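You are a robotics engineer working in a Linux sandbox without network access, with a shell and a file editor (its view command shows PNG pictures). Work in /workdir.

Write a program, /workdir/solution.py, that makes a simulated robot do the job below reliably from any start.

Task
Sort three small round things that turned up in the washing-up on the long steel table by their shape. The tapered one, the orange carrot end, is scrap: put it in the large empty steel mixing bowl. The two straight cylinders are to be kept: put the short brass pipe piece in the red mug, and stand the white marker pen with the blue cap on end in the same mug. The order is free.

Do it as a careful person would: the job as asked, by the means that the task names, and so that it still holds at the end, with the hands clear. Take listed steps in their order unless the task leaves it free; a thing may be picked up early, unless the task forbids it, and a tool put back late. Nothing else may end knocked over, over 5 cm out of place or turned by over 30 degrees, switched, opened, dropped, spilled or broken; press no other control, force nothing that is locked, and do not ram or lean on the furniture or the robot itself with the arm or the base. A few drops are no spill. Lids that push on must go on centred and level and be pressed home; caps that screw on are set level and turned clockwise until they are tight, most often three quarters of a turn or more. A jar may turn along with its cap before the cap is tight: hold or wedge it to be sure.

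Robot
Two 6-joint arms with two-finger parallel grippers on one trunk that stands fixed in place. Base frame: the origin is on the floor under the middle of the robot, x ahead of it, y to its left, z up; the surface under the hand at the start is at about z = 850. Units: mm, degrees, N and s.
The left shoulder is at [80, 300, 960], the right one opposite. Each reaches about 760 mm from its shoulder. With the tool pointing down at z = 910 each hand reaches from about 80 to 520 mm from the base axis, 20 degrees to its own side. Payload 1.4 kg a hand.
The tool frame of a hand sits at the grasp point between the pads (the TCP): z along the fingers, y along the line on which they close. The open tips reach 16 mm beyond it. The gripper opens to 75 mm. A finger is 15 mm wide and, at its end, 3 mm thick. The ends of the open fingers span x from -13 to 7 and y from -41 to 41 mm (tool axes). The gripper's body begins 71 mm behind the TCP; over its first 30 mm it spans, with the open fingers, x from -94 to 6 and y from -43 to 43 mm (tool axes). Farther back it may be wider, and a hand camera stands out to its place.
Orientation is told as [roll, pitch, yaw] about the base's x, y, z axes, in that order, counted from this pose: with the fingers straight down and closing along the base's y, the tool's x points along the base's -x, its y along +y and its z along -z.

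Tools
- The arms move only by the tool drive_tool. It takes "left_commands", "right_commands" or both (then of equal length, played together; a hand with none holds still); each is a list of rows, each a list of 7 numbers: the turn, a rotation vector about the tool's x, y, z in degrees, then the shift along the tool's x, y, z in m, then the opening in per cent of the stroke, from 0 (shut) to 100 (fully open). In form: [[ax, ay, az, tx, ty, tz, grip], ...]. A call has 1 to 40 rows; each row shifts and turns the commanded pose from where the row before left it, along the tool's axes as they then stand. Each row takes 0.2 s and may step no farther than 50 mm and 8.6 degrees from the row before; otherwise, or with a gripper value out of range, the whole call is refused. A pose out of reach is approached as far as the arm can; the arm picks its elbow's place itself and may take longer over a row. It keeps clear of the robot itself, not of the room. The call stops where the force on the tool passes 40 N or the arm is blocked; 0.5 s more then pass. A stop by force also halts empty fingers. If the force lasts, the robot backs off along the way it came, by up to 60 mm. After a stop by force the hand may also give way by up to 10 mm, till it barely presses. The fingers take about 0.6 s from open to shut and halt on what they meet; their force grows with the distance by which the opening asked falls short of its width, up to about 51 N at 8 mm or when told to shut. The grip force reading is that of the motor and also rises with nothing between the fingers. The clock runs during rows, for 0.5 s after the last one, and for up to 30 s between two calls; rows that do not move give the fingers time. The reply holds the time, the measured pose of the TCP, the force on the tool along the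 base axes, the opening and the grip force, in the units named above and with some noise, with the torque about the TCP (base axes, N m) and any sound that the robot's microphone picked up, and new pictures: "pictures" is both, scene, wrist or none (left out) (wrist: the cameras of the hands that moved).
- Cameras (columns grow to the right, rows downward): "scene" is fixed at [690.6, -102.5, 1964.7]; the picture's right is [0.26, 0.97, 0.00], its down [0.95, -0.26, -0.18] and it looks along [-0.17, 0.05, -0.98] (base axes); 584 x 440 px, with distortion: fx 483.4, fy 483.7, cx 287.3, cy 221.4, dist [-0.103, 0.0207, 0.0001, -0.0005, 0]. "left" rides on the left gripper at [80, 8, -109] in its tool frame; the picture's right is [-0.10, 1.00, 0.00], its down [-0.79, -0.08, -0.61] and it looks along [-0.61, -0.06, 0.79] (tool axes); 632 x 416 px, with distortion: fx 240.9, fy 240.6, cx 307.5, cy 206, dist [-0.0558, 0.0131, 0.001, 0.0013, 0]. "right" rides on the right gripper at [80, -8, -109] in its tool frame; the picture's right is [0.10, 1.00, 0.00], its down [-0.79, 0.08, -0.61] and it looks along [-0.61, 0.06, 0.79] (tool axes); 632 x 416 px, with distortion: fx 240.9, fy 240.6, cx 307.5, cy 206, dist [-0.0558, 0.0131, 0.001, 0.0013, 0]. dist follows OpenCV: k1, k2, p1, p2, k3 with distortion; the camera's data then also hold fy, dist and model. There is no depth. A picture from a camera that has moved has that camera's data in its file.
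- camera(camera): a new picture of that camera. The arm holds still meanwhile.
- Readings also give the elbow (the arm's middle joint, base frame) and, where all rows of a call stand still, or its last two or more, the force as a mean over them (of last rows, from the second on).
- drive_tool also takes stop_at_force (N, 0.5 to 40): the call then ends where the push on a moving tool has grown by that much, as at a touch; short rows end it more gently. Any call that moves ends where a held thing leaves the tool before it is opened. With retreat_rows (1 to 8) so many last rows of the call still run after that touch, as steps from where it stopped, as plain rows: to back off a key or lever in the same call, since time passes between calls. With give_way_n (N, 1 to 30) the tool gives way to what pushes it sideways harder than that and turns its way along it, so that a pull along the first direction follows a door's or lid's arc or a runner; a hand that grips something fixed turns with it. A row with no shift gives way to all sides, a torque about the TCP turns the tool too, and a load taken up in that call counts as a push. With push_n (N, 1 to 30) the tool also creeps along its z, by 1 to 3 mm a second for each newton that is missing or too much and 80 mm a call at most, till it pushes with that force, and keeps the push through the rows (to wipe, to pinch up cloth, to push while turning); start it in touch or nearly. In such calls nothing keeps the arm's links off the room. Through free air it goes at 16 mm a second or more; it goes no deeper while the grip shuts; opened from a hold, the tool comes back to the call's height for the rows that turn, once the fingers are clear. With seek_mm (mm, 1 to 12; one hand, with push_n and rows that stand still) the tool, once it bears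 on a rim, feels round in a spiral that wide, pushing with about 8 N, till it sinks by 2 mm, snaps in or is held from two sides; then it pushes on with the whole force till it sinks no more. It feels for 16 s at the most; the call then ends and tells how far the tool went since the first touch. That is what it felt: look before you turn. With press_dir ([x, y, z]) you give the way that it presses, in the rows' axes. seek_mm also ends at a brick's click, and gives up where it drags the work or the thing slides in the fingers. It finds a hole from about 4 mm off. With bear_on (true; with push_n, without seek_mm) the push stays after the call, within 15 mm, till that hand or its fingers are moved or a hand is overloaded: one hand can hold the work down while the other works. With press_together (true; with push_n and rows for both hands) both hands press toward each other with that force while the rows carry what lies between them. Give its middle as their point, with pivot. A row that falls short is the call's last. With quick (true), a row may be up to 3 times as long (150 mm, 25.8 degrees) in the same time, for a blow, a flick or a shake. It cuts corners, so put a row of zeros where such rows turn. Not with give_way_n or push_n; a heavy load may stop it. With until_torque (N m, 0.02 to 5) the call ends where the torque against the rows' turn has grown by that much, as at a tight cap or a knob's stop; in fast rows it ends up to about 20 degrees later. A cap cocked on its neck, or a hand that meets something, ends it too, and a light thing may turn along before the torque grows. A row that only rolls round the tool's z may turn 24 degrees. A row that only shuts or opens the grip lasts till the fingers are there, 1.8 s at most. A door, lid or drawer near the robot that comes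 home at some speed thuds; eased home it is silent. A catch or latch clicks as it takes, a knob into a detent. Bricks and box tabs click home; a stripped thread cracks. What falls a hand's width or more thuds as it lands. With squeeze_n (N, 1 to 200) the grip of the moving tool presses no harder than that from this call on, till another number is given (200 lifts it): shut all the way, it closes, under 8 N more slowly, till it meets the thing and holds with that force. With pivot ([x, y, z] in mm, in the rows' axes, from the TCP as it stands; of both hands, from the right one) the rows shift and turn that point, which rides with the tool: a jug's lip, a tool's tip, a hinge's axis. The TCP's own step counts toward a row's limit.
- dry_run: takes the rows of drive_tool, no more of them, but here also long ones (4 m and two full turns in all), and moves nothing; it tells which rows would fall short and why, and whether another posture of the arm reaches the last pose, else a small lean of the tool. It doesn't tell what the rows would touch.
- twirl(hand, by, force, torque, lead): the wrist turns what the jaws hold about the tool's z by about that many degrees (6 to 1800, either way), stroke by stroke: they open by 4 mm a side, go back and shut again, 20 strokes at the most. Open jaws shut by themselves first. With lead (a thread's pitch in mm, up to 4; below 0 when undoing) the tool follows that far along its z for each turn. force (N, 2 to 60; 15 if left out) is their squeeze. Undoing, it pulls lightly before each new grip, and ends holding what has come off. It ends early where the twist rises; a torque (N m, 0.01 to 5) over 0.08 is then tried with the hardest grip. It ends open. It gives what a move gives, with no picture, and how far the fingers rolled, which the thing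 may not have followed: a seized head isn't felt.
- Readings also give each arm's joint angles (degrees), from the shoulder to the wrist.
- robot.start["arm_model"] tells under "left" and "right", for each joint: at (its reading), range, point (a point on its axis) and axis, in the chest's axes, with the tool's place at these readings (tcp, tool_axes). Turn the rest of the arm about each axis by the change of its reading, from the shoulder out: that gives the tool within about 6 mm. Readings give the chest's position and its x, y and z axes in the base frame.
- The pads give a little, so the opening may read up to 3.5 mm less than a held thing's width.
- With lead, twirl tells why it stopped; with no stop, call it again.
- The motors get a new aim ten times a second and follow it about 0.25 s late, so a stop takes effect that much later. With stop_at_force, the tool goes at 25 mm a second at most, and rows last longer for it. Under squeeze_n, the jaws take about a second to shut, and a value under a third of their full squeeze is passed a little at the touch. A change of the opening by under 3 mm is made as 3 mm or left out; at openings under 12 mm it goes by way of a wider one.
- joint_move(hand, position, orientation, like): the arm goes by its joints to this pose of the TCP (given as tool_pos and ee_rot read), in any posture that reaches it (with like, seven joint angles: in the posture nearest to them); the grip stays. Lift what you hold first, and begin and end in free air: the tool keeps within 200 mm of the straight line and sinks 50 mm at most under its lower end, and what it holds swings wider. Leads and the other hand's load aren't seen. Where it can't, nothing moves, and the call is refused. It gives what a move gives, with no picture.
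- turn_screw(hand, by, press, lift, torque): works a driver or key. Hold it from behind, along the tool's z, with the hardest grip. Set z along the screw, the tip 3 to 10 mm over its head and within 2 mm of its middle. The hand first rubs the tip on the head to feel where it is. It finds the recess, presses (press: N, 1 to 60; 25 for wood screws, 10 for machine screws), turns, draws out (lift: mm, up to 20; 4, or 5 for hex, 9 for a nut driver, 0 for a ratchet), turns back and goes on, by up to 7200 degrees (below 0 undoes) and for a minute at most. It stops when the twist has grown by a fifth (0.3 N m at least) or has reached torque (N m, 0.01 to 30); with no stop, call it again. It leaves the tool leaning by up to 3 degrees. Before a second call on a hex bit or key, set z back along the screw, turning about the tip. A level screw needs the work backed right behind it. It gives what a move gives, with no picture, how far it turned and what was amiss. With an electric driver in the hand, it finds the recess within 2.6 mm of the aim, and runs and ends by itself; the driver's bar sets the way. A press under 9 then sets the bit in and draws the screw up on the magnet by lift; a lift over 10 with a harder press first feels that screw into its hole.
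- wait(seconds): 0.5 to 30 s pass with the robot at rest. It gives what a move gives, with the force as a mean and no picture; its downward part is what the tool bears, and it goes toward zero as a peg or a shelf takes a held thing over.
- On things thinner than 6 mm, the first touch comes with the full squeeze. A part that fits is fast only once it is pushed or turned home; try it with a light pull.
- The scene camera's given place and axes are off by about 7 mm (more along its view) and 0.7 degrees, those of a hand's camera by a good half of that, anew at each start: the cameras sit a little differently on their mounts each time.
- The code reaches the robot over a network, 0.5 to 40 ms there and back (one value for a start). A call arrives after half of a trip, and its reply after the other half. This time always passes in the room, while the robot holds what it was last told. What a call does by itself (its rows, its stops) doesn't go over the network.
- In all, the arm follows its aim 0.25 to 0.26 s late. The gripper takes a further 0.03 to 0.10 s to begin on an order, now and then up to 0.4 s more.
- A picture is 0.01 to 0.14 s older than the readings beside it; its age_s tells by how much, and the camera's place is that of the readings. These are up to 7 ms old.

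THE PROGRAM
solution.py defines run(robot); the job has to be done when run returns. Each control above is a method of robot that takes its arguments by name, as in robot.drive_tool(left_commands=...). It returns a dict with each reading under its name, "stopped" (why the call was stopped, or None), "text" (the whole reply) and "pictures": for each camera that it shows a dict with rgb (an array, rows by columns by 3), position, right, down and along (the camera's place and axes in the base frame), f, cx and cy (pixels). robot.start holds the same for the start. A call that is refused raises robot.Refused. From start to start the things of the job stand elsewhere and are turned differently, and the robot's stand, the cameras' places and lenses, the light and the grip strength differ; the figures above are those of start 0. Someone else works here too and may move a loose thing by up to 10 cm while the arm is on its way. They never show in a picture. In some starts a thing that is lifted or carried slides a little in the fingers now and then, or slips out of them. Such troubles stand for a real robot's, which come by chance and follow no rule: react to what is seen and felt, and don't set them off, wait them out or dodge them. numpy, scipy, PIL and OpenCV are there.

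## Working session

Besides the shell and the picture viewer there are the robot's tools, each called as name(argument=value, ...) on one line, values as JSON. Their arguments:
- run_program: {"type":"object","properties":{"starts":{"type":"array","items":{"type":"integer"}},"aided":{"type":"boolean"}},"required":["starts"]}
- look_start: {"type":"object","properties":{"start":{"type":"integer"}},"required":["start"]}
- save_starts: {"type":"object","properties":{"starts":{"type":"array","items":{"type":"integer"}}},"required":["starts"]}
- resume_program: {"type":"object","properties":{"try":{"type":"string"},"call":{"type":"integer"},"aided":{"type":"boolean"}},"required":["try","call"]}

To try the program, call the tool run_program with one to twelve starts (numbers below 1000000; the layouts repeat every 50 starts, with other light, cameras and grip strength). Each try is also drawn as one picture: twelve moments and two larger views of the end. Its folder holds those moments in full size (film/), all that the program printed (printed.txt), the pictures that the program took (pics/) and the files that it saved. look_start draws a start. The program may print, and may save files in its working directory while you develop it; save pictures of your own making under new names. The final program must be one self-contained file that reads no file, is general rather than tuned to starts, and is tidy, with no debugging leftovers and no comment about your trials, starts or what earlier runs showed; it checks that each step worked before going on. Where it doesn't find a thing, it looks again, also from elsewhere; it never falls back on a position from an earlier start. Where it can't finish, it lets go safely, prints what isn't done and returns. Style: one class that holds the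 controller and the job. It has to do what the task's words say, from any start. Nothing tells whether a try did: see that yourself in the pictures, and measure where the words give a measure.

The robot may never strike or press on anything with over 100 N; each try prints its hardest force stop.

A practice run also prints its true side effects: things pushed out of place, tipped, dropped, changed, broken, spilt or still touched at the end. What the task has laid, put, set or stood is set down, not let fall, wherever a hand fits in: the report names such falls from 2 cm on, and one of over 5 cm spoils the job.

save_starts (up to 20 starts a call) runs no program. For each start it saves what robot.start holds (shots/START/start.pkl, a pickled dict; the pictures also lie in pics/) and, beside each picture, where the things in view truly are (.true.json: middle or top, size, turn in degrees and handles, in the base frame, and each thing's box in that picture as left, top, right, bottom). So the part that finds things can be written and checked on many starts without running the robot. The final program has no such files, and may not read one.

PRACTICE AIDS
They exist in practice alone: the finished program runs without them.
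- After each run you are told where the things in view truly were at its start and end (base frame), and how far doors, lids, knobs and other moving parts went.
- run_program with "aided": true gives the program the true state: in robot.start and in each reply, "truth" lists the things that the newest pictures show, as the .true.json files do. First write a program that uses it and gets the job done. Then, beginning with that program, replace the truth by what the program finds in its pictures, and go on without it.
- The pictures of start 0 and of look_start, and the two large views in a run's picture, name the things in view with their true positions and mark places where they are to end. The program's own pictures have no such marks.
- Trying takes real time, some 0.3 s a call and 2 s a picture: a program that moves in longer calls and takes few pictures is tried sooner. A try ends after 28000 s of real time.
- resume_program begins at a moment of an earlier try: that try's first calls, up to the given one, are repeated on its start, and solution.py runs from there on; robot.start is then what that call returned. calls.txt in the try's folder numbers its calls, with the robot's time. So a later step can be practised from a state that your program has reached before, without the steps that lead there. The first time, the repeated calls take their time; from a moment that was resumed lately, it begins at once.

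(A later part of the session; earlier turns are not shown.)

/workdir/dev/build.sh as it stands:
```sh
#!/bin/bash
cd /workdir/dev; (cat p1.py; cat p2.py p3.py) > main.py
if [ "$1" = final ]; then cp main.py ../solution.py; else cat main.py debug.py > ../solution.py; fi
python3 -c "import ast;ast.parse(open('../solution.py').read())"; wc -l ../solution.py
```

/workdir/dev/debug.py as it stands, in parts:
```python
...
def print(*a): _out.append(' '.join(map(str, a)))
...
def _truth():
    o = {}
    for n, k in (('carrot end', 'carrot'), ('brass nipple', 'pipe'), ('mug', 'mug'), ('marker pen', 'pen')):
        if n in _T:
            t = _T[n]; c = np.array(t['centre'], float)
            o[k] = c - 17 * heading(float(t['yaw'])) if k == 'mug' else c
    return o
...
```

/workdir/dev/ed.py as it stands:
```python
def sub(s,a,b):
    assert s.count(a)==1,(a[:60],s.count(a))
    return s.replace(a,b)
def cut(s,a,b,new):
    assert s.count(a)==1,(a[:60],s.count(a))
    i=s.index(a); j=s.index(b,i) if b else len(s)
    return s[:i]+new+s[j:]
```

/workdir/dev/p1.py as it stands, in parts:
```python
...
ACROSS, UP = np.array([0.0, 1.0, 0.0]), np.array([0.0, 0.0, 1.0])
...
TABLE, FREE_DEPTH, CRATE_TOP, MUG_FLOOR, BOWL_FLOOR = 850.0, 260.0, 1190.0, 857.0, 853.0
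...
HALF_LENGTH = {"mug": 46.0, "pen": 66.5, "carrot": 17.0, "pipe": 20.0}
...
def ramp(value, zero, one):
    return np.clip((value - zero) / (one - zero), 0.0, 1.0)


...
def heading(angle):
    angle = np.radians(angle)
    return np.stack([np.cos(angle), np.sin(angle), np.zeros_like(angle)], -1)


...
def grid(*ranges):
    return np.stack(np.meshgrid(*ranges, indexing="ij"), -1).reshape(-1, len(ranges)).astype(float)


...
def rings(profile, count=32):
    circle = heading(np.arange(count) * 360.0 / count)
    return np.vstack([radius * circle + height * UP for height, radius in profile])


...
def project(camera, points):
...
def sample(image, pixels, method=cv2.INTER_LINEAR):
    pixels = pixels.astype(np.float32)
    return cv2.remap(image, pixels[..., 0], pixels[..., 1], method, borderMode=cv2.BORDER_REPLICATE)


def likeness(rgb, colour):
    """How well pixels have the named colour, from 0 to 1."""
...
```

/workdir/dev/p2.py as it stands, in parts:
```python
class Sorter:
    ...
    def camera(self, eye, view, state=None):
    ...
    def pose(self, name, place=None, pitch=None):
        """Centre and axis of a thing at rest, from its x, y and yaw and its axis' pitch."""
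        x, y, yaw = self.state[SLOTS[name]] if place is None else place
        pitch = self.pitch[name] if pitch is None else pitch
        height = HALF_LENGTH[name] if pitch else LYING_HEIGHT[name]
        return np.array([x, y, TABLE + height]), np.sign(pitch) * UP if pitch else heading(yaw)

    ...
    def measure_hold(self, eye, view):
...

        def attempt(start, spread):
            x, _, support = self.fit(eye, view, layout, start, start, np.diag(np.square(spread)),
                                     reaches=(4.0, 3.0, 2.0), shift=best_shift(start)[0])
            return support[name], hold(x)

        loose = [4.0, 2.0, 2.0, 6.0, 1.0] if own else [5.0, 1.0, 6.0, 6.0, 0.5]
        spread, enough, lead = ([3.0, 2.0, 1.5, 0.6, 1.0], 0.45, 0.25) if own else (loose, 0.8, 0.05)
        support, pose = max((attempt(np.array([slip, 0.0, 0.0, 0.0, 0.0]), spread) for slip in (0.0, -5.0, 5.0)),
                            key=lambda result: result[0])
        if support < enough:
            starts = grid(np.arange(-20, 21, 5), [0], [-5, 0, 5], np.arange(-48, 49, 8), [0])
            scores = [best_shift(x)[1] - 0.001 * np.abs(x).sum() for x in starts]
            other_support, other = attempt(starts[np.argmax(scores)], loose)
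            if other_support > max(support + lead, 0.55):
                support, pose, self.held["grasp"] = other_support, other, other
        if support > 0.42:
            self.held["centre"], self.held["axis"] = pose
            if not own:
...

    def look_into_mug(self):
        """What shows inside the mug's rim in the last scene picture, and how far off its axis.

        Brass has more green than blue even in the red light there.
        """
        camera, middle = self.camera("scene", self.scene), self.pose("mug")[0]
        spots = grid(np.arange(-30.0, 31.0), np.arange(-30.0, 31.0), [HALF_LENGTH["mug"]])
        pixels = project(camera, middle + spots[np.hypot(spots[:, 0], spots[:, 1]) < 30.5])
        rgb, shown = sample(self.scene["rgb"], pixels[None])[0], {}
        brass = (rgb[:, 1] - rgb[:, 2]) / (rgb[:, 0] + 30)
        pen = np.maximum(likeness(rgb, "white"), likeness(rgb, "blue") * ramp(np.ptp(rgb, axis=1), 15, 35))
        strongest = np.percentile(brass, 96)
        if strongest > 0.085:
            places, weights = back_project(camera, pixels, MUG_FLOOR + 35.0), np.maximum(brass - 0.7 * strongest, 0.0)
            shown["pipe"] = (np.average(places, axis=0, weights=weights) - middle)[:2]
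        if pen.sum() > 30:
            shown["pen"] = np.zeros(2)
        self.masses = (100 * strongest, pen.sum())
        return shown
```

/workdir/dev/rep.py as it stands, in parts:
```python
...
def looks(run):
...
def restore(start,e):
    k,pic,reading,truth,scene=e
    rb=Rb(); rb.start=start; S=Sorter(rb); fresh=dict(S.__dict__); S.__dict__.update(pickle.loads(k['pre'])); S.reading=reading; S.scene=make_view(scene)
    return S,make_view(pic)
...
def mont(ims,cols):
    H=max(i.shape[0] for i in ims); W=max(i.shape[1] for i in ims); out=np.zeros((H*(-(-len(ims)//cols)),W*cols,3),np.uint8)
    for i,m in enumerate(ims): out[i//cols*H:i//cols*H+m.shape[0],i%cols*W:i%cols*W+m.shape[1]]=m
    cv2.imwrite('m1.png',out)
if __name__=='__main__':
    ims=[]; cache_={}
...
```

```bash
cd /workdir/runs && for s in 8 5 10 11; do echo == $s; grep "SIDE\|APPROACH left mug\|Setback\|->  *False\|mug masses" 013_start$s/out.txt | cut -c1-170 | tail -n +4; done
```

```text
== 8
[57] APPROACH left mug-> sc=-4.9 p=[630.4  40.4 930.9] az=-12 tilt=48 way=[-15.6   3.3  68.2] q=[-27.  54.  48.  31.  11. -10.] op=None
    mug masses [21.9  0. ] {'pipe': array([ 6.5, -4.3])} true [ 14.5  -3.1 -19. ]
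    mug masses [22.1  0. ] {'pipe': array([ 9.1, -5.4])} true [ 14.5  -3.1 -19. ]
[149] APPROACH left mug-> sc=14.3 p=[596.2  53.6 969.9] az=0 tilt=76 way=[ 19.1 -11.  105. ] q=[-32.  33.  95. -21.  31.  -8.] op=None
    SIDE c=[46.5 -1.2 16.7] ax=[-98.1  -1.3 -19.2] sup=0.98 foot=[ -4.   -0.4 101.5] relerr=[-0.9 -2.6 -1.1] (0.1s)
    SIDE c=[43.4 -1.3 16.2] ax=[-98.1  -1.7 -19.5] sup=0.95 foot=[-20.2   8.7  52.7] relerr=[-0.6 -2.4  0.1] (0.1s)
    SIDE c=[44.8 -1.2 16.5] ax=[-98.1  -1.7 -19.1] sup=0.83 foot=[-18.7  10.3   0.2] relerr=[-1.3 -3.3 -1.4] (0.1s)
    mug masses [ 17.6 635.5] {'pipe': array([ 21.4, -15.8]), 'pen': array([0., 0.])} true [ 14.5  -3.1 -19. ]
== 5
[56] APPROACH left mug-> sc=-6.1 p=[660.4  41.4 930.6] az=-18 tilt=48 way=[-27.1   8.8  63.9] q=[-24.  58.  40.  31.   4.  -7.] op=None
    mug masses [28.4  0. ] {'pipe': array([ 8.7, -4.3])} true [  9.8  -2.6 -19. ]
    mug masses [27.6  0. ] {'pipe': array([ 9.3, -4.3])} true [  9.8  -2.6 -19. ]
[143] APPROACH left mug-> sc=9.7 p=[646.   26.6 964.5] az=-66 tilt=88 way=[ 17.8 -12.9 105. ] q=[-13.  50.  80. -39. -53.  -0.] op=None
    SIDE c=[46.9  0.3 -3.9] ax=[ 97.1   0.1 -24.1] sup=0.93 foot=[  4.9  -6.6 106.9] relerr=[-0.2  4.3 -1.1] (0.1s)
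    SIDE c=[51.7  0.4 -4.1] ax=[ 97.1  -0.1 -23.9] sup=0.90 foot=[-18.5  12.3  50.3] relerr=[ 2.2  7.3 -5.8] (0.1s)
  -> False
[155] APPROACH left mug-> sc=11.7 p=[656.2  64.5 973.6] az=24 tilt=88 way=[ 17.8 -12.9 105. ] q=[-34.  50.  76. -35.  59.  -6.] op=None
    SIDE c=[46.8  0.4 -1.7] ax=[ 97.8  -0.4 -21. ] sup=0.85 foot=[  3.7   2.5 108.5] relerr=[-3.2  0.7 -1. ] (0.1s)
    SIDE c=[45.7  0.4 -1.1] ax=[ 98.    0.1 -19.9] sup=0.82 foot=[-15.1  13.3  54.8] relerr=[-3.3 -2.6  0.6] (0.1s)
    SIDE c=[45.7  0.4 -1.1] ax=[ 98.    0.1 -19.9] sup=0.03 foot=[-15.   13.1   5.8] relerr=[-3.3 -0.4  1.5] (1.9s)
    mug masses [ 27.5 420.7] {'pipe': array([ 7.4, -7.6]), 'pen': array([0., 0.])} true [  9.9  -2.9 -19. ]
== 10
Setback: a move of the right arm ended early (stopped in row 4 (right hand): the held thing left the tool; the commanded pose is now the measured one)
    mug masses [3. 0.] {} true [-131.4   10.8  -26. ]
[83] APPROACH left mug-> sc=-12.0 p=[634.  -13.4 929. ] az=-30 tilt=48 way=[-24.7  14.2  63.9] q=[-28.  62.  33.  36.  -1.   3.] op=None
    mug masses [20.3  0. ] {'pipe': array([ 4.2, -2.3])} true [  9.5   0.1 -19. ]
  -> False
  -> False
    mug masses [20.4  0. ] {'pipe': array([ 3.3, -1. ])} true [  9.5   0.1 -19. ]
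    mug masses [20.3  0. ] {'pipe': array([ 3.1, -1.5])} true [  9.5   0.1 -19. ]
[232] APPROACH left mug-> sc=8.0 p=[601.    4.9 989.7] az=-12 tilt=76 way=[ 16.3 -14.7 105. ] q=[-34.  33.  91. -20.  21.  -4.] op=None
    SIDE c=[62.4  1.1 13.1] ax=[99.7  1.3  8.2] sup=0.97 foot=[-22.    4.  108.2] relerr=[-0.1  2.8 -2.2] (0.1s)
  -> False
[237] APPROACH left mug-> sc=9.0 p=[605.6 -11.7 986.7] az=-66 tilt=80 way=[ 21.9  -2.3 105. ] q=[-19.  42.  80. -18. -46.  12.] op=None
    SIDE c=[61.3  1.  12.6] ax=[99.5  1.2  9.8] sup=0.92 foot=[ -0.7  -1.5 102.4] relerr=[ 1.5  1.5 -1.3] (0.1s)
    SIDE c=[67.5  0.8 13. ] ax=[99.5  1.1  9.7] sup=0.93 foot=[-21.4   3.3  46.2] relerr=[ 0.3  0.3 -6.5] (0.1s)
    SIDE c=[72.5  0.9 13.6] ax=[99.5  1.1  9.9] sup=0.92 foot=[-20.2   3.3  -5.5] relerr=[ -0.    1.3 -11.2] (0.1s)
    mug masses [ 15.4 704.5] {'pipe': array([15.1, -6.3]), 'pen': array([0., 0.])} true [  9.5  -0.9 -19. ]
== 11
[61] APPROACH left mug-> sc=-7.9 p=[627.9  34.3 929. ] az=-24 tilt=48 way=[-14.6   6.5  68.2] q=[-27.  52.  51.  29.   4.  -3.] op=None
    mug masses [25.1  0. ] {'pipe': array([0.4, 1.4])} true [  8.7  -2.9 -19. ]
    mug masses [24.6  0. ] {'pipe': array([-0.1,  1.2])} true [  8.7  -2.9 -19. ]
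[151] APPROACH left mug-> sc=4.3 p=[612.1  20.  973.7] az=-24 tilt=80 way=[ -2.3  21.9 105. ] q=[-30.  35.  96. -30.   7.  -2.] op=None
    SIDE c=[50.  -0.  16.6] ax=[98.2  0.2 18.6] sup=0.84 foot=[ -1.8   2.3 102.4] relerr=[ 0.5  3.5 -2.1] (0.1s)
    SIDE c=[55.2  0.  17.3] ax=[98.3  0.  18.2] sup=0.86 foot=[  3.1 -19.6  46.5] relerr=[-1.3  0.3 -6. ] (0.1s)
  -> False
[162] APPROACH left mug-> sc=3.9 p=[617.5  15.8 980.6] az=18 tilt=76 way=[  4.6  21.5 105. ] q=[-40.  48.  64.   2.  57. -22.] op=None
    SIDE c=[50.1  0.1 18.7] ax=[98.2  0.  19.1] sup=0.78 foot=[  3.5   1.4 108.1] relerr=[ 0.1  5.4 -3.5] (2.0s)
    SIDE c=[50.5 -0.  16.8] ax=[98.5  0.1 17.5] sup=0.80 foot=[ -6.5 -20.   52.9] relerr=[-0.8  2.9 -2.8] (2.0s)
Setback: the left hand is held up
[190] APPROACH left mug-> sc=6.4 p=[621.3  21.2 973.3] az=-48 tilt=80 way=[ -4.6  21.5 105. ] q=[-21.  39.  89. -26. -25.   4.] op=None
    SIDE c=[50.   0.1 16.5] ax=[98.4 -0.  17.8] sup=0.89 foot=[  1.3   1.6 103.1] relerr=[ 0.3  0.6 -1.4] (0.1s)
    SIDE c=[54.  -0.2 17.4] ax=[98.3 -0.6 18.1] sup=0.95 foot=[  5.3 -21.4  47.2] relerr=[ 0.3 -0.9 -5.3] (0.1s)
Setback: the left hand is held up
[214] APPROACH left mug-> sc=8.7 p=[604.5  22.8 974.2] az=-24 tilt=76 way=[ 17.8  12.9 105. ] q=[-30.  33.  96. -24.   7.  -3.] op=None
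    SIDE c=[51.1 -0.  16.5] ax=[98.4 -0.1 17.6] sup=0.95 foot=[ -0.1  -0.5 104.6] relerr=[ 1.3  3.4 -3.1] (0.1s)
    SIDE c=[55.3 -0.1 16.7] ax=[98.6 -0.3 16.6] sup=0.93 foot=[-19.3 -12.5  48.2] relerr=[-0.7  1.2 -5.5] (0.1s)
    SIDE c=[50.4 -0.1 15.6] ax=[98.6 -0.3 16.7] sup=0.80 foot=[-16.4 -11.8   8.2] relerr=[0.6 2.2 0.6] (1.9s)
    mug masses [ 15.5 854. ] {'pipe': array([32.8, 18.7]), 'pen': array([0., 0.])} true [ 10.2  -2.6 -19. ]
```

```bash
cd /workdir/runs && grep -v "^    route" 013_start10/out.txt | cut -c1-230 | grep -B4 -A14 Setback
```

```text
[54] t=119 look right gone=[] carrot[-2.6 -4.2] pen[-1.7 -7.1] pipe[-1.5 -4.2] (0.9s)
    settle tol=1.5 n=1 bias=[-0.5  0.3  0.2] miss=[-0.3  0.5 -0.5] rot=[-0.   0.3  0. ]
  -> True
[56] opening right 0 -> 21.6 f=42.5
Setback: a move of the right arm ended early (stopped in row 4 (right hand): the held thing left the tool; the commanded pose is now the measured one)
[59] opening right 28 -> 27.9 f=0.0
[65] t=146 look scene gone=[] carrot[-2.4 -4.3] mug[-2.9 -5.7] pen[-1.6 -7. ] (0.2s)
    mug masses [3. 0.] {} true [-131.4   10.8  -26. ]
[65] t=146 look scene gone=[] carrot[-2.3 -4.4] mug[-2.8 -5.7] pen[-1.6 -6.9] pipe[-1.7 -4.3] (0.4s)
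[65] PLAN (2.0s)
[66] opening left 52 -> 51.9 f=0.0
[66] APPROACH left pipe->mug sc=8.2 p=[494.8   8.  891.8] az=-96 tilt=54 way=[ 4.1 38.6 52.2] q=[-22.  45.  71.  42. -51.  65.] op=52.0
[70] t=166 look left gone=[] carrot[-2.1 -4.1] mug[-2.9 -5.3] pipe[-1.7 -3.8] (0.8s)
[74] t=170 look left gone=[] carrot[-2.  -4.1] mug[-2.9 -5.3] pipe[-1.7 -3.7] (0.9s)
[77] t=174 look left gone=[] carrot[-2.1 -4.1] mug[-3.  -5.3] pipe[-1.8 -3.8] (1.0s)
    settle tol=1.5 n=0 bias=[-1.5  0.9 -1.2] miss=[0.8 0.3 0.8] rot=[-0.2  0.   0.2]
  -> True
[78] opening left 0 -> 26.7 f=44.0
[83] t=182 look left gone=[] carrot[-2.2 -3.8] mug[-2.7 -4.7] | held c=[12.1 -0.3 15.4] ax=[-80.9  -0.4 -58.8] sup=0.47 op=26.7 err=[-2.6 -7.6 -1.8] true=[501.  50. 928.] (0.4s)
```

```bash
cd /workdir/dev && cat > tq.py <<'E'
# pipe in mug: release belief, scene estimate, truth
exec(open('rep.py').read().split("if __name__")[0])
import glob,os
ims=[]
for d in sorted(sum([glob.glob(f'../runs/{a}_start*') for a in sys.argv[1:]],[])):
    run=os.path.basename(d); start,E=looks(run)
    for i in E:
        if E[i][0]['eye']!='scene': continue
        S,view=restore(start,E[i]); T=E[i][3]
        if 'pipe' in S.in_mug and 'brass nipple' in T:
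            S.scene=view; tm=np.array(T['mug']['centre'])-17*heading(float(T['mug']['yaw'])); t=(np.array(T['brass nipple']['centre'])-tm)[:2]
            sh=S.look_into_mug(); print(run,i,'true',t,'release err',S.in_mug['pipe']-t,'scene err',sh.get('pipe',np.nan)-t)
            cam=S.camera('scene',view); m=S.pose('mug')[0]; u=project(cam,m+46*UP); sc=6; x,y=int(u[0])-20,int(u[1])-20
            im=cv2.resize(((view['rgb'][y:y+40,x:x+40]/255)**.6*255).astype(np.uint8)[...,::-1],None,fx=sc,fy=sc,interpolation=cv2.INTER_CUBIC)
            for p in project(cam,rings([(0,10.5)],12)+[m[0]+t[0],m[1]+t[1],897]): cv2.circle(im,tuple(((p-[x,y]+.5)*sc).astype(int)),1,(0,255,0),-1)
            cv2.putText(im,run,(2,14),0,.5,(0,255,255),1); ims.append(im)
            break
mont(ims,5)
E
python3 tq.py 011 012 013
```

```text
011_start0 97 true [15.7 -5.7] release err [-1.3 -0.5] scene err [-1.1 -1.8]
011_start1 84 true [ 4.2 10.4] release err [-1.4 -0.7] scene err [-1.6 -2.4]
011_start2 78 true [13.3 -7. ] release err [-5.3 -0.3] scene err [-6.1 -1.3]
012_start3 79 true [13.4 -6.5] release err [0.8 0.3] scene err [-9.1  1.8]
012_start4 78 true [12.1 -3.9] release err [ 2.4 -1.4] scene err [-4.  -1.5]
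012_start5 76 true [10.8 -4.6] release err [ 0.6 -0.2] scene err [-0.6 -2.9]
012_start6 76 true [12.4  6.2] release err [2.4 0.7] scene err [0.9 1.4]
012_start7 85 true [8.7 2.5] release err [2.3 1.1] scene err [-2.  -2.5]
012_start8 79 true [13.5 -6.1] release err [0.6 1.8] scene err [-8.2 -0.2]
013_start10 103 true [9.5 0.1] release err [ 0.4 -7. ] scene err [-5.3 -2.3]
013_start11 81 true [ 8.7 -2.9] release err [ 4.1 -3.1] scene err [-8.3  4.3]
013_start5 74 true [ 9.8 -2.6] release err [ 3.2 -3.4] scene err [-1.1 -1.7]
013_start8 80 true [14.5 -3.1] release err [ 1.1 -2.2] scene err [-8.  -1.3]
```

View /workdir/dev/m1.png

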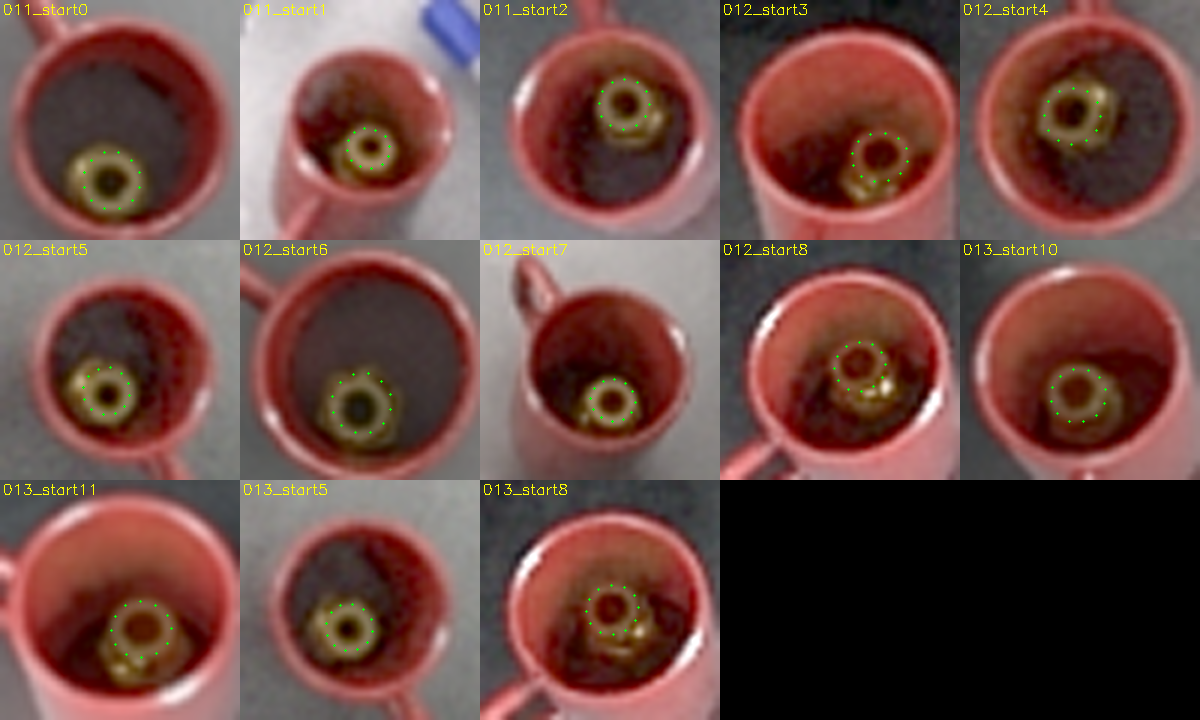

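```bash
cd /workdir/dev && python3 - <<'E'
from ed import *
s=open('p2.py').read()
s=cut(s,'''    def look_into_mug(self''','''        return shown''','''    def look_into_mug(self):
        """What shows inside the mug's rim in the last scene picture, and how far off its axis.

        Brass has more green than blue even in the red light there. The pipe's top is a ring round a dark hole.
        """
        camera, middle = self.camera("scene", self.scene), self.pose("mug")[0]
        spots = grid(np.arange(-30.0, 31.0), np.arange(-30.0, 31.0), [0.0])
        apart, shown = np.linalg.norm(spots, axis=1), {}
        rgb = sample(self.scene["rgb"], project(camera, middle + spots[None, apart < 30.5] + HALF_LENGTH["mug"] * UP))[0]
        brass = np.percentile((rgb[:, 1] - rgb[:, 2]) / (rgb[:, 0] + 30), 96)
        pen = np.maximum(likeness(rgb, "white"), likeness(rgb, "blue") * ramp(np.ptp(rgb, axis=1), 15, 35)).sum()
        if brass > 0.085:
            tops = np.r_[middle[:2], MUG_FLOOR + 2 * HALF_LENGTH["pipe"]] + spots[apart < 21, None]
            ring, hole = (np.log(sample(self.scene["rgb"], project(camera, tops + rings([(0, radius)])))[..., 1] + 5)
                          for radius in (9.0, 3.5))
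            shown["pipe"] = spots[apart < 21][np.argmax(np.percentile(ring, 25, axis=1) - hole.mean(1)), :2]
        if pen > 30:
            shown["pen"] = np.zeros(2)
        self.masses = (100 * brass, pen)
''')
s=sub(s,'''        support, pose = max((attempt(np.array([slip, 0.0, 0.0, 0.0, 0.0]), spread) for slip in (0.0, -5.0, 5.0)),
                            key=lambda result: result[0])
''','''        support, pose = max((attempt(np.array([slip, 0.0, 0.0, 0.0, 0.0]), spread)
                             for slip in ((0.0, -5.0, 5.0) if own else (0.0,))), key=lambda result: result[0])
''')
open('p2.py','w').write(s)
E
./build.sh; tail -5 p2.py; python3 tq.py 009 011 012 013
```

```text
1533 ../solution.py
            shown["pipe"] = spots[apart < 21][np.argmax(np.percentile(ring, 25, axis=1) - hole.mean(1)), :2]
        if pen > 30:
            shown["pen"] = np.zeros(2)
        self.masses = (100 * brass, pen)
        return shownTraceback (most recent call last):
  File "/workdir/dev/tq.py", line 12, in <module>
    sh=S.look_into_mug(); print(run,i,'true',t,'release err',S.in_mug['pipe']-t,'scene err',sh.get('pipe',np.nan)-t)
                                                             ~~~~~~~~~~~~~~~~^~
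ValueError: operands could not be broadcast together with shapes (2,3) (2,) 
```

```bash
cd /workdir/dev && python3 tq.py 011 012 013
```

```text
011_start0 97 true [15.7 -5.7] release err [-1.3 -0.5] scene err [ 0.3 -0.3]
011_start1 84 true [ 4.2 10.4] release err [-1.4 -0.7] scene err [ 0.8 -0.4]
011_start2 78 true [13.3 -7. ] release err [-5.3 -0.3] scene err [-0.3 -0. ]
012_start3 79 true [13.4 -6.5] release err [0.8 0.3] scene err [ 0.6 -0.5]
012_start4 78 true [12.1 -3.9] release err [ 2.4 -1.4] scene err [ 0.9 -1.1]
012_start5 76 true [10.8 -4.6] release err [ 0.6 -0.2] scene err [ 1.2 -0.4]
012_start6 76 true [12.4  6.2] release err [2.4 0.7] scene err [1.6 0.8]
012_start7 85 true [8.7 2.5] release err [2.3 1.1] scene err [ 0.3 -1.5]
012_start8 79 true [13.5 -6.1] release err [0.6 1.8] scene err [1.5 0.1]
013_start10 103 true [9.5 0.1] release err [ 0.4 -7. ] scene err [ 1.5 -1.1]
013_start11 81 true [ 8.7 -2.9] release err [ 4.1 -3.1] scene err [ 0.3 -0.1]
013_start5 74 true [ 9.8 -2.6] release err [ 3.2 -3.4] scene err [ 1.2 -0.4]
013_start8 80 true [14.5 -3.1] release err [ 1.1 -2.2] scene err [0.5 0.1]
```

```bash
cd /workdir/runs && grep -v "^    route\|settle" 013_start10/out.txt | cut -c1-210 | grep -B5 -A1 False | head -30
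```

```text
[118] opening right 0 -> 31.8 f=14.5
[123] t=271 look right gone=[] mug[-2.5 -3.3] | held c=[-5.3  1.3  9.8] ax=[ 58.7  -0.2 -80.9] sup=0.98 op=31.8 err=[-3.6 -4.5 -4. ] true=[480. -33. 922.] (0.4s)
[123] APPROACH right bowl-> sc=5.6 p=[ 552.7 -267.9  882.8] az=-108 tilt=-30 way=[  0.   0. 125.] q=[-10.  45.  74.  54.  30.  97.] op=None
[128] t=296 look right gone=[] | held c=[-4.9  1.   9.3] ax=[ 58.7  -0.1 -81. ] sup=0.93 op=31.8 err=[-2.6 -0.3 -7.5] true=[ 557. -267. 1004.] (0.2s)
[135] t=303 look right gone=[] | held c=[-2.6  0.2  5.7] ax=[ 58.7   0.  -80.9] sup=0.90 op=31.8 err=[-4.5 -0.2 -5. ] true=[ 564. -271.  931.] (0.2s)
  -> False
[136] APPROACH right bowl-> sc=11.6 p=[ 600.  -279.2  870.4] az=0 tilt=48 way=[  0.   0. 125.] q=[ 3. 32. 99. -2. -3. -1.] op=None
[144] t=322 look right gone=[] | held c=[-2.5  0.   5.6] ax=[ 58.7   0.1 -80.9] sup=0.93 op=31.8 err=[-3.   0.6 -1.8] true=[ 609. -280.  995.] (0.2s)
  -> False
[145] APPROACH right bowl-> sc=17.8 p=[ 580.1 -232.1  872.4] az=54 tilt=42 way=[  0.   0. 125.] q=[  1.  40.  80.  29.  33. -48.] op=None
--
[232] t=497 look right gone=[] mug[-2.  -3.5] | held c=[62.2  1.6 27.6] ax=[97.7  1.1 21.5] sup=0.74 op=16.8 err=[ -4.7  -6.8 -12.8] true=[452.  -7. 924.] (0.3s)
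[232] APPROACH left mug-> sc=8.0 p=[601.    4.9 989.7] az=-12 tilt=76 way=[ 16.3 -14.7 105. ] q=[-34.  33.  91. -20.  21.  -4.] op=None
[236] t=513 look left gone=[] | held c=[68.7  1.1 11.7] ax=[100.    1.2  -2.6] sup=0.83 op=16.8 err=[-4.9 -0.1 -7.9] true=[ 618.   -8. 1033.] (3.5s)
[237] t=513 look right gone=[] mug[-1.9 -3.5] | held c=[68.7  1.1 11.7] ax=[100.    1.2  -2.6] sup=0.83 op=16.8 err=[-4.9 -0.1 -7.9] true=[ 618.   -8. 1033.] (0.2s)
    SIDE c=[62.4  1.1 13.1] ax=[99.7  1.3  8.2] sup=0.97 foot=[-22.    4.  108.2] relerr=[-0.1  2.8 -2.2] (0.1s)
  -> False
[237] APPROACH left mug-> sc=9.0 p=[605.6 -11.7 986.7] az=-66 tilt=80 way=[ 21.9  -2.3 105. ] q=[-19.  42.  80. -18. -46.  12.] op=None
```

run_program(starts=[12,13,14,15,16,17], aided=true)

```text
start 12: the program ran to its end; ended at 1562 s after 390 calls; force stops 0; side effects: scrap stub on the floor; scrap stub was dropped, not set down; picture: runs/014_start12/film.png
truly, at the start (base frame, mm): carrot end middle [475.0, 126.0, 867.0], turned -4.0 degrees; large mixing bowl middle [558.0, -225.0, 908.0], turned -90.0 degrees; brass nipple middle [530.0, 171.0, 870.0], turned 159.0 degrees; mug middle [622.0, 48.0, 896.0], turned -116.0 degrees; marker pen middle [502.0, 316.0, 859.0], turned 105.0 degrees; long tongs middle [494.0, -577.0, 863.0], turned -77.0 degrees; tongs arm middle [543.0, -590.0, 860.0], turned to -0.0 degrees (shut 0.0, open 14.0); griddle turner middle [573.0, -595.0, 996.0], turned -75.0 degrees; sanitiser spray middle [550.0, 670.0, 985.0], turned 0.0 degrees; serving spoon middle [650.0, -522.0, 993.0], turned 136.0 degrees; serving spoon middle [634.0, -557.0, 1000.0], turned 119.0 degrees; stemmed glass middle [715.0, -405.0, 918.0], turned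 -90.0 degrees; sanitiser spray trigger middle [513.0, 670.0, 1075.0], turned to -0.0 degrees (shut 0.0, open 20.0); serving spoon middle [687.0, -499.0, 1004.0], turned 99.0 degrees; tall steel pot middle [691.0, -549.0, 950.0], turned -90.0 degrees; serving spoon middle [658.0, -584.0, 997.0], turned 92.0 degrees
truly, at the end (base frame, mm): large mixing bowl middle [531.0, -232.0, 908.0], turned -92.0 degrees; brass nipple middle [530.0, 171.0, 870.0], turned 159.0 degrees; mug middle [622.0, 48.0, 896.0], turned -116.0 degrees; marker pen middle [502.0, 316.0, 859.0], turned 105.0 degrees; sanitiser spray trigger middle [513.0, 670.0, 1075.0], turned to -0.0 degrees (shut 0.0, open 20.0); griddle turner middle [567.0, -597.0, 996.0], turned -71.0 degrees; serving spoon middle [634.0, -557.0, 1000.0], turned 119.0 degrees; serving spoon middle [650.0, -522.0, 993.0], turned 136.0 degrees; serving spoon middle [658.0, -584.0, 997.0], turned 92.0 degrees; long tongs middle [494.0, -577.0, 863.0], turned -77.0 degrees; sanitiser spray middle [550.0, 670.0, 985.0], turned 0.0 degrees; serving spoon middle [687.0, -499.0, 1004.0], turned 99.0 degrees; tongs arm middle [543.0, -590.0, 860.0], turned to -0.0 degrees (shut 0.0, open 14.0); serving spoon middle [685.0, -607.0, 1000.0], turned -65.0 degrees; serving spoon middle [699.0, -525.0, 983.0], turned 75.0 degrees; serving spoon middle [722.0, -594.0, 996.0], turned -10.0 degrees
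truly, parts that move: tongs arm turns from 0 (shut) to 14 (open) degrees: -0 at the start, -0 to -0 on the way, -0 at the end; sanitiser spray trigger turns from 0 (shut) to 20 (open) degrees: -0 at the start, -0 to -0 on the way, -0 at the end
['Setback: no way found to take what is left', 'Setback: no way found to take what is left', 'Setback: no way found to take what is left', 'Setback: no way found to take what is left', 'Setback: no way found to take what is left', 'Setback: no way found to take what is left', 'Setback: no way found to take what is left', 'Setback: no way found to take what is left', 'Setback: no way found to take what is left', 'Setback: no way found to take what is left', 'Setback: no clear way for the right arm', 'Setback: no clear way for the right arm', 'Setback: no way found to take what is left', 'Setback: no way found to take what is left', 'Not done: the pipe is not in the mug.', 'Not done: the carrot is not in the bowl.', 'Not done: the pen is not in the mug.']

start 13: the program ran to its end; ended at 762 s after 197 calls; force stops 0; side effects: fitting nipple on the floor; picture: runs/014_start13/film.png
truly, at the start (base frame, mm): carrot end middle [478.0, 30.0, 867.0], turned 78.0 degrees; large mixing bowl middle [559.0, -225.0, 908.0], turned -90.0 degrees; brass nipple middle [489.0, 104.0, 870.0], turned 128.0 degrees; mug middle [616.0, 79.0, 896.0], turned 170.0 degrees; marker pen middle [585.0, 288.0, 859.0], turned 141.0 degrees; long tongs middle [494.0, -577.0, 863.0], turned -77.0 degrees; tongs arm middle [543.0, -590.0, 860.0], turned to -0.0 degrees (shut 0.0, open 14.0); griddle turner middle [573.0, -595.0, 996.0], turned -75.0 degrees; serving spoon middle [650.0, -522.0, 993.0], turned 136.0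 degrees; sanitiser spray middle [550.0, 670.0, 985.0], turned 0.0 degrees; serving spoon middle [634.0, -557.0, 1000.0], turned 119.0 degrees; stemmed glass middle [715.0, -405.0, 918.0], turned -90.0 degrees; serving spoon middle [687.0, -499.0, 1004.0], turned 99.0 degrees; tall steel pot middle [691.0, -549.0, 950.0], turned -90.0 degrees; serving spoon middle [658.0, -584.0, 997.0], turned 92.0 degrees
truly, at the end (base frame, mm): carrot end middle [558.0, -218.0, 871.0], turned 48.0 degrees; large mixing bowl middle [558.0, -225.0, 908.0], turned -90.0 degrees; mug middle [616.0, 79.0, 896.0], turned 170.0 degrees; marker pen middle [619.0, 93.0, 924.0], turned 46.0 degrees; griddle turner middle [573.0, -595.0, 996.0], turned -75.0 degrees; serving spoon middle [634.0, -557.0, 1000.0], turned 119.0 degrees; serving spoon middle [650.0, -522.0, 993.0], turned 136.0 degrees; serving spoon middle [658.0, -584.0, 997.0], turned 92.0 degrees; long tongs middle [494.0, -577.0, 863.0], turned -77.0 degrees; sanitiser spray middle [550.0, 670.0, 985.0], turned 0.0 degrees; serving spoon middle [687.0, -499.0, 1004.0], turned 99.0 degrees; tongs arm middle [543.0, -590.0, 860.0], turned to -0.0 degrees (shut 0.0, open 14.0); serving spoon middle [685.0, -607.0, 1000.0], turned -65.0 degrees; serving spoon middle [699.0, -525.0, 983.0], turned 75.0 degrees; serving spoon middle [722.0, -594.0, 996.0], turned -10.0 degrees; tall steel pot middle [691.0, -549.0, 950.0], turned -90.0 degrees
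truly, parts that move: tongs arm turns from 0 (shut) to 14 (open) degrees: -0 at the start, -0 to -0 on the way, -0 at the end; sanitiser spray trigger turns from 0 (shut) to 20 (open) degrees: -0 at the start, -0 to -0 on the way, -0 at the end
['Setback: a move of the left arm ended early (stopped in row 4 (left hand): the held thing left the tool; the commanded pose is now the measured one)', 'Setback: no way found to take what is left', 'Setback: no way found to take what is left', 'Setback: no way found to take what is left', 'Setback: no way found to take what is left', 'Setback: no way found to take what is left', 'Setback: no way found to take what is left', 'Setback: no way found to take what is left', 'Setback: no way found to take what is left', 'Setback: no way found to take what is left', 'Setback: no way found to take what is left', 'Setback: a move of the left arm ended early (stopped in row 2 (left hand): the held thing left the tool; the commanded pose is now the measured one)', 'Setback: no way found to take what is left', 'Setback: no way found to take what is left', 'Not done: the pipe is not in the mug.']

start 14: the program ran to its end; ended at 455 s after 222 calls; force stops 0; side effects: none; picture: runs/014_start14/film.png
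truly, at the start (base frame, mm): carrot end middle [548.0, -54.0, 867.0], turned 147.0 degrees; large mixing bowl middle [608.0, -275.0, 908.0], turned -90.0 degrees; brass nipple middle [579.0, 30.0, 870.0], turned -41.0 degrees; mug middle [677.0, 92.0, 896.0], turned -178.0 degrees; marker pen middle [591.0, 260.0, 859.0], turned -75.0 degrees; sanitiser spray middle [600.0, 620.0, 985.0], turned 0.0 degrees; long tongs middle [544.0, -627.0, 863.0], turned -77.0 degrees; sanitiser spray trigger middle [563.0, 620.0, 1075.0], turned to -0.0 degrees (shut 0.0, open 20.0); tongs arm middle [593.0, -640.0, 860.0], turned to -0.0 degrees (shut 0.0, open 14.0)
truly, at the end (base frame, mm): carrot end middle [637.0, -245.0, 870.0], turned 139.0 degrees; large mixing bowl middle [608.0, -275.0, 908.0], turned -90.0 degrees; brass nipple middle [699.0, 91.0, 877.0], turned 5.0 degrees; mug middle [677.0, 92.0, 896.0], turned -178.0 degrees; marker pen middle [676.0, 101.0, 924.0], turned -26.0 degrees; sanitiser spray trigger middle [563.0, 620.0, 1075.0], turned to -0.0 degrees (shut 0.0, open 20.0); griddle turner middle [623.0, -645.0, 996.0], turned -75.0 degrees; sanitiser spray middle [600.0, 620.0, 985.0], turned 0.0 degrees; serving spoon middle [684.0, -607.0, 1000.0], turned 119.0 degrees; serving spoon middle [700.0, -572.0, 993.0], turned 136.0 degrees; long tongs middle [544.0, -627.0, 863.0], turned -77.0 degrees; serving spoon middle [708.0, -634.0, 997.0], turned 92.0 degrees; serving spoon middle [737.0, -549.0, 1004.0], turned 99.0 degrees; tongs arm middle [593.0, -640.0, 860.0], turned to -0.0 degrees (shut 0.0, open 14.0); serving spoon middle [749.0, -575.0, 983.0], turned 75.0 degrees; serving spoon middle [735.0, -657.0, 1000.0], turned -65.0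 degrees
truly, parts that move: sanitiser spray trigger turns from 0 (shut) to 20 (open) degrees: -0 at the start, -0 to -0 on the way, -0 at the end; tongs arm turns from 0 (shut) to 14 (open) degrees: -0 at the start, -0 to -0 on the way, -0 at the end
['Setback: the pipe is not where it was', 'Setback: the pipe is not where it was']

start 15: the program ran to its end; ended at 725 s after 338 calls; force stops 0; side effects: none; picture: runs/014_start15/film.png
truly, at the start (base frame, mm): carrot end middle [478.0, 26.0, 867.0], turned 141.0 degrees; large mixing bowl middle [558.0, -275.0, 908.0], turned -90.0 degrees; brass nipple middle [518.0, 96.0, 870.0], turned 125.0 degrees; mug middle [628.0, 68.0, 896.0], turned 108.0 degrees; marker pen middle [633.0, 277.0, 859.0], turned -88.0 degrees; stemmed glass middle [715.0, -455.0, 918.0], turned -90.0 degrees; brass stand middle [762.0, -195.0, 970.0], turned -82.0 degrees; long tongs middle [494.0, -627.0, 863.0], turned -77.0 degrees; teaspoon middle [815.0, -341.0, 971.0], turned -86.0 degrees; serving spoon middle [687.0, -549.0, 1004.0], turned 99.0 degrees; table spoon middle [820.0, -305.0, 1000.0], turned -110.0 degrees; table fork middle [820.0, -316.0, 986.0], turned -96.0 degrees; serving spoon middle [650.0, -572.0, 993.0], turned 136.0 degrees; tongs arm middle [543.0, -640.0, 860.0], turned to -0.0 degrees (shut 0.0, open 14.0); table fork middle [811.0, -352.0, 1004.0], turned -68.0 degrees; griddle turner middle [573.0, -645.0, 996.0], turned -75.0 degrees
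truly, at the end (base frame, mm): carrot end middle [554.0, -279.0, 871.0], turned 134.0 degrees; large mixing bowl middle [558.0, -275.0, 908.0], turned -90.0 degrees; brass nipple middle [643.0, 45.0, 877.0], turned 135.0 degrees; mug middle [627.0, 68.0, 896.0], turned 108.0 degrees; marker pen middle [614.0, 56.0, 924.0], turned -19.0 degrees; griddle turner middle [573.0, -645.0, 996.0], turned -75.0 degrees; serving spoon middle [634.0, -607.0, 1000.0], turned 119.0 degrees; sanitiser spray middle [550.0, 620.0, 985.0], turned 0.0 degrees; serving spoon middle [650.0, -572.0, 993.0], turned 136.0 degrees; serving spoon middle [658.0, -634.0, 997.0], turned 92.0 degrees; serving spoon middle [687.0, -549.0, 1004.0], turned 99.0 degrees; long tongs middle [494.0, -627.0, 863.0], turned -77.0 degrees; tongs arm middle [543.0, -640.0, 860.0], turned to -0.0 degrees (shut 0.0, open 14.0); serving spoon middle [699.0, -575.0, 983.0], turned 75.0 degrees; serving spoon middle [685.0, -657.0, 1000.0], turned -65.0 degrees; serving spoon middle [722.0, -644.0, 996.0], turned -10.0 degrees
truly, parts that move: tongs arm turns from 0 (shut) to 14 (open) degrees: -0 at the start, -0 to -0 on the way, -0 at the end; sanitiser spray trigger turns from 0 (shut) to 20 (open) degrees: -0 at the start, -0 to -0 on the way, -0 at the end
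['Setback: the pipe is not where it was', 'Setback: the pipe is not where it was', 'Setback: the pipe is not where it was', 'Setback: the pipe is not where it was', 'Setback: the pipe is not where it was', 'Setback: the pipe is not where it was']

start 16: the program ran to its end; ended at 1500 s after 529 calls; force stops 0; side effects: fitting nipple on the floor; picture: runs/014_start16/film.png
truly, at the start (base frame, mm): carrot end middle [528.0, -25.0, 867.0], turned 142.0 degrees; large mixing bowl middle [608.0, -275.0, 908.0], turned -90.0 degrees; brass nipple middle [524.0, 104.0, 870.0], turned 166.0 degrees; mug middle [664.0, -11.0, 896.0], turned -159.0 degrees; marker pen middle [555.0, 263.0, 859.0], turned -50.0 degrees; sanitiser spray middle [600.0, 620.0, 985.0], turned 0.0 degrees; long tongs middle [544.0, -627.0, 863.0], turned -77.0 degrees; tongs arm middle [593.0, -640.0, 860.0], turned to -0.0 degrees (shut 0.0, open 14.0)
truly, at the end (base frame, mm): carrot end middle [655.0, -315.0, 871.0], turned 89.0 degrees; large mixing bowl middle [608.0, -275.0, 908.0], turned -90.0 degrees; brass nipple middle [771.0, 26.0, 20.0], turned 179.0 degrees; mug middle [664.0, -11.0, 896.0], turned -159.0 degrees; marker pen middle [670.0, 0.0, 919.0], turned -18.0 degrees; sanitiser spray trigger middle [563.0, 620.0, 1075.0], turned to -0.0 degrees (shut 0.0, open 20.0); griddle turner middle [623.0, -645.0, 996.0], turned -75.0 degrees; serving spoon middle [684.0, -607.0, 1000.0], turned 119.0 degrees; sanitiser spray middle [600.0, 620.0, 985.0], turned 0.0 degrees; serving spoon middle [700.0, -572.0, 993.0], turned 136.0 degrees; long tongs middle [544.0, -627.0, 863.0], turned -77.0 degrees; serving spoon middle [708.0, -634.0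, 997.0], turned 92.0 degrees; serving spoon middle [737.0, -549.0, 1004.0], turned 99.0 degrees; tongs arm middle [593.0, -640.0, 860.0], turned to -0.0 degrees (shut 0.0, open 14.0); serving spoon middle [749.0, -575.0, 983.0], turned 75.0 degrees; serving spoon middle [735.0, -657.0, 1000.0], turned -66.0 degrees
truly, parts that move: tongs arm turns from 0 (shut) to 14 (open) degrees: -0 at the start, -0 to -0 on the way, -0 at the end; sanitiser spray trigger turns from 0 (shut) to 20 (open) degrees: -0 at the start, -0 to -0 on the way, -0 at the end
['Setback: the pipe is not where it was', 'Setback: a move of the left arm ended early (stopped in row 4 (left hand): the held thing left the tool; the commanded pose is now the measured one)', 'Setback: a move of the right arm ended early (stopped in row 4 (right hand): the held thing left the tool; the commanded pose is now the measured one)', 'Setback: no way found to take what is left', 'Setback: no way found to take what is left', 'Setback: no way found to take what is left', 'Setback: no way found to take what is left', 'Setback: no way found to take what is left', 'Setback: no way found to take what is left', 'Setback: no way found to take what is left', 'Setback: no way found to take what is left', 'Setback: no way found to take what is left', 'Setback: no way found to take what is left', 'Setback: no way found to take what is left', 'Not done: the pipe is not in the mug.']

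start 17: the program ran to its end; ended at 361 s after 180 calls; force stops 0; side effects: none; picture: runs/014_start17/film.png
truly, at the start (base frame, mm): carrot end middle [474.0, 2.0, 867.0], turned -95.0 degrees; large mixing bowl middle [558.0, -225.0, 908.0], turned -90.0 degrees; brass nipple middle [620.0, 175.0, 870.0], turned 44.0 degrees; mug middle [625.0, 59.0, 896.0], turned -7.0 degrees; marker pen middle [467.0, 198.0, 859.0], turned 108.0 degrees; long tongs middle [494.0, -577.0, 863.0], turned -77.0 degrees; tongs arm middle [543.0, -590.0, 860.0], turned to -0.0 degrees (shut 0.0, open 14.0); griddle turner middle [573.0, -595.0, 996.0], turned -75.0 degrees; sanitiser spray middle [550.0, 670.0, 985.0], turned 0.0 degrees; serving spoon middle [650.0, -522.0, 993.0], turned 136.0 degrees; serving spoon middle [634.0, -557.0, 1000.0], turned 119.0 degrees; stemmed glass middle [715.0, -405.0, 918.0], turned -90.0 degrees; sanitiser spray trigger middle [513.0, 670.0, 1075.0], turned to -0.0 degrees (shut 0.0, open 20.0); serving spoon middle [687.0, -499.0, 1004.0], turned 99.0 degrees; tall steel pot middle [691.0, -549.0, 950.0], turned -90.0 degrees; serving spoon middle [658.0, -584.0, 997.0], turned 92.0 degrees
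truly, at the end (base frame, mm): carrot end middle [611.0, -207.0, 871.0], turned -36.0 degrees; large mixing bowl middle [558.0, -225.0, 908.0], turned -90.0 degrees; mug middle [625.0, 59.0, 896.0], turned -8.0 degrees; marker pen middle [602.0, 44.0, 920.0], turned 131.0 degrees; sanitiser spray trigger middle [513.0, 670.0, 1075.0], turned to -0.0 degrees (shut 0.0, open 20.0); griddle turner middle [573.0, -595.0, 996.0], turned -75.0 degrees; serving spoon middle [634.0, -557.0, 1000.0], turned 119.0 degrees; serving spoon middle [650.0, -522.0, 993.0], turned 136.0 degrees; serving spoon middle [658.0, -584.0, 997.0], turned 92.0 degrees; long tongs middle [494.0, -577.0, 863.0], turned -77.0 degrees; sanitiser spray middle [550.0, 670.0, 985.0], turned 0.0 degrees; serving spoon middle [687.0, -499.0, 1004.0], turned 99.0 degrees; tongs arm middle [543.0, -590.0, 860.0], turned to -0.0 degrees (shut 0.0, open 14.0); serving spoon middle [685.0, -607.0, 1000.0], turned -65.0 degrees; serving spoon middle [699.0, -525.0, 983.0], turned 75.0 degrees; serving spoon middle [722.0, -594.0, 996.0], turned -10.0 degrees
truly, parts that move: tongs arm turns from 0 (shut) to 14 (open) degrees: -0 at the start, -0 to -0 on the way, -0 at the end; sanitiser spray trigger turns from 0 (shut) to 20 (open) degrees: -0 at the start, -0 to -0 on the way, -0 at the end
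[]
```

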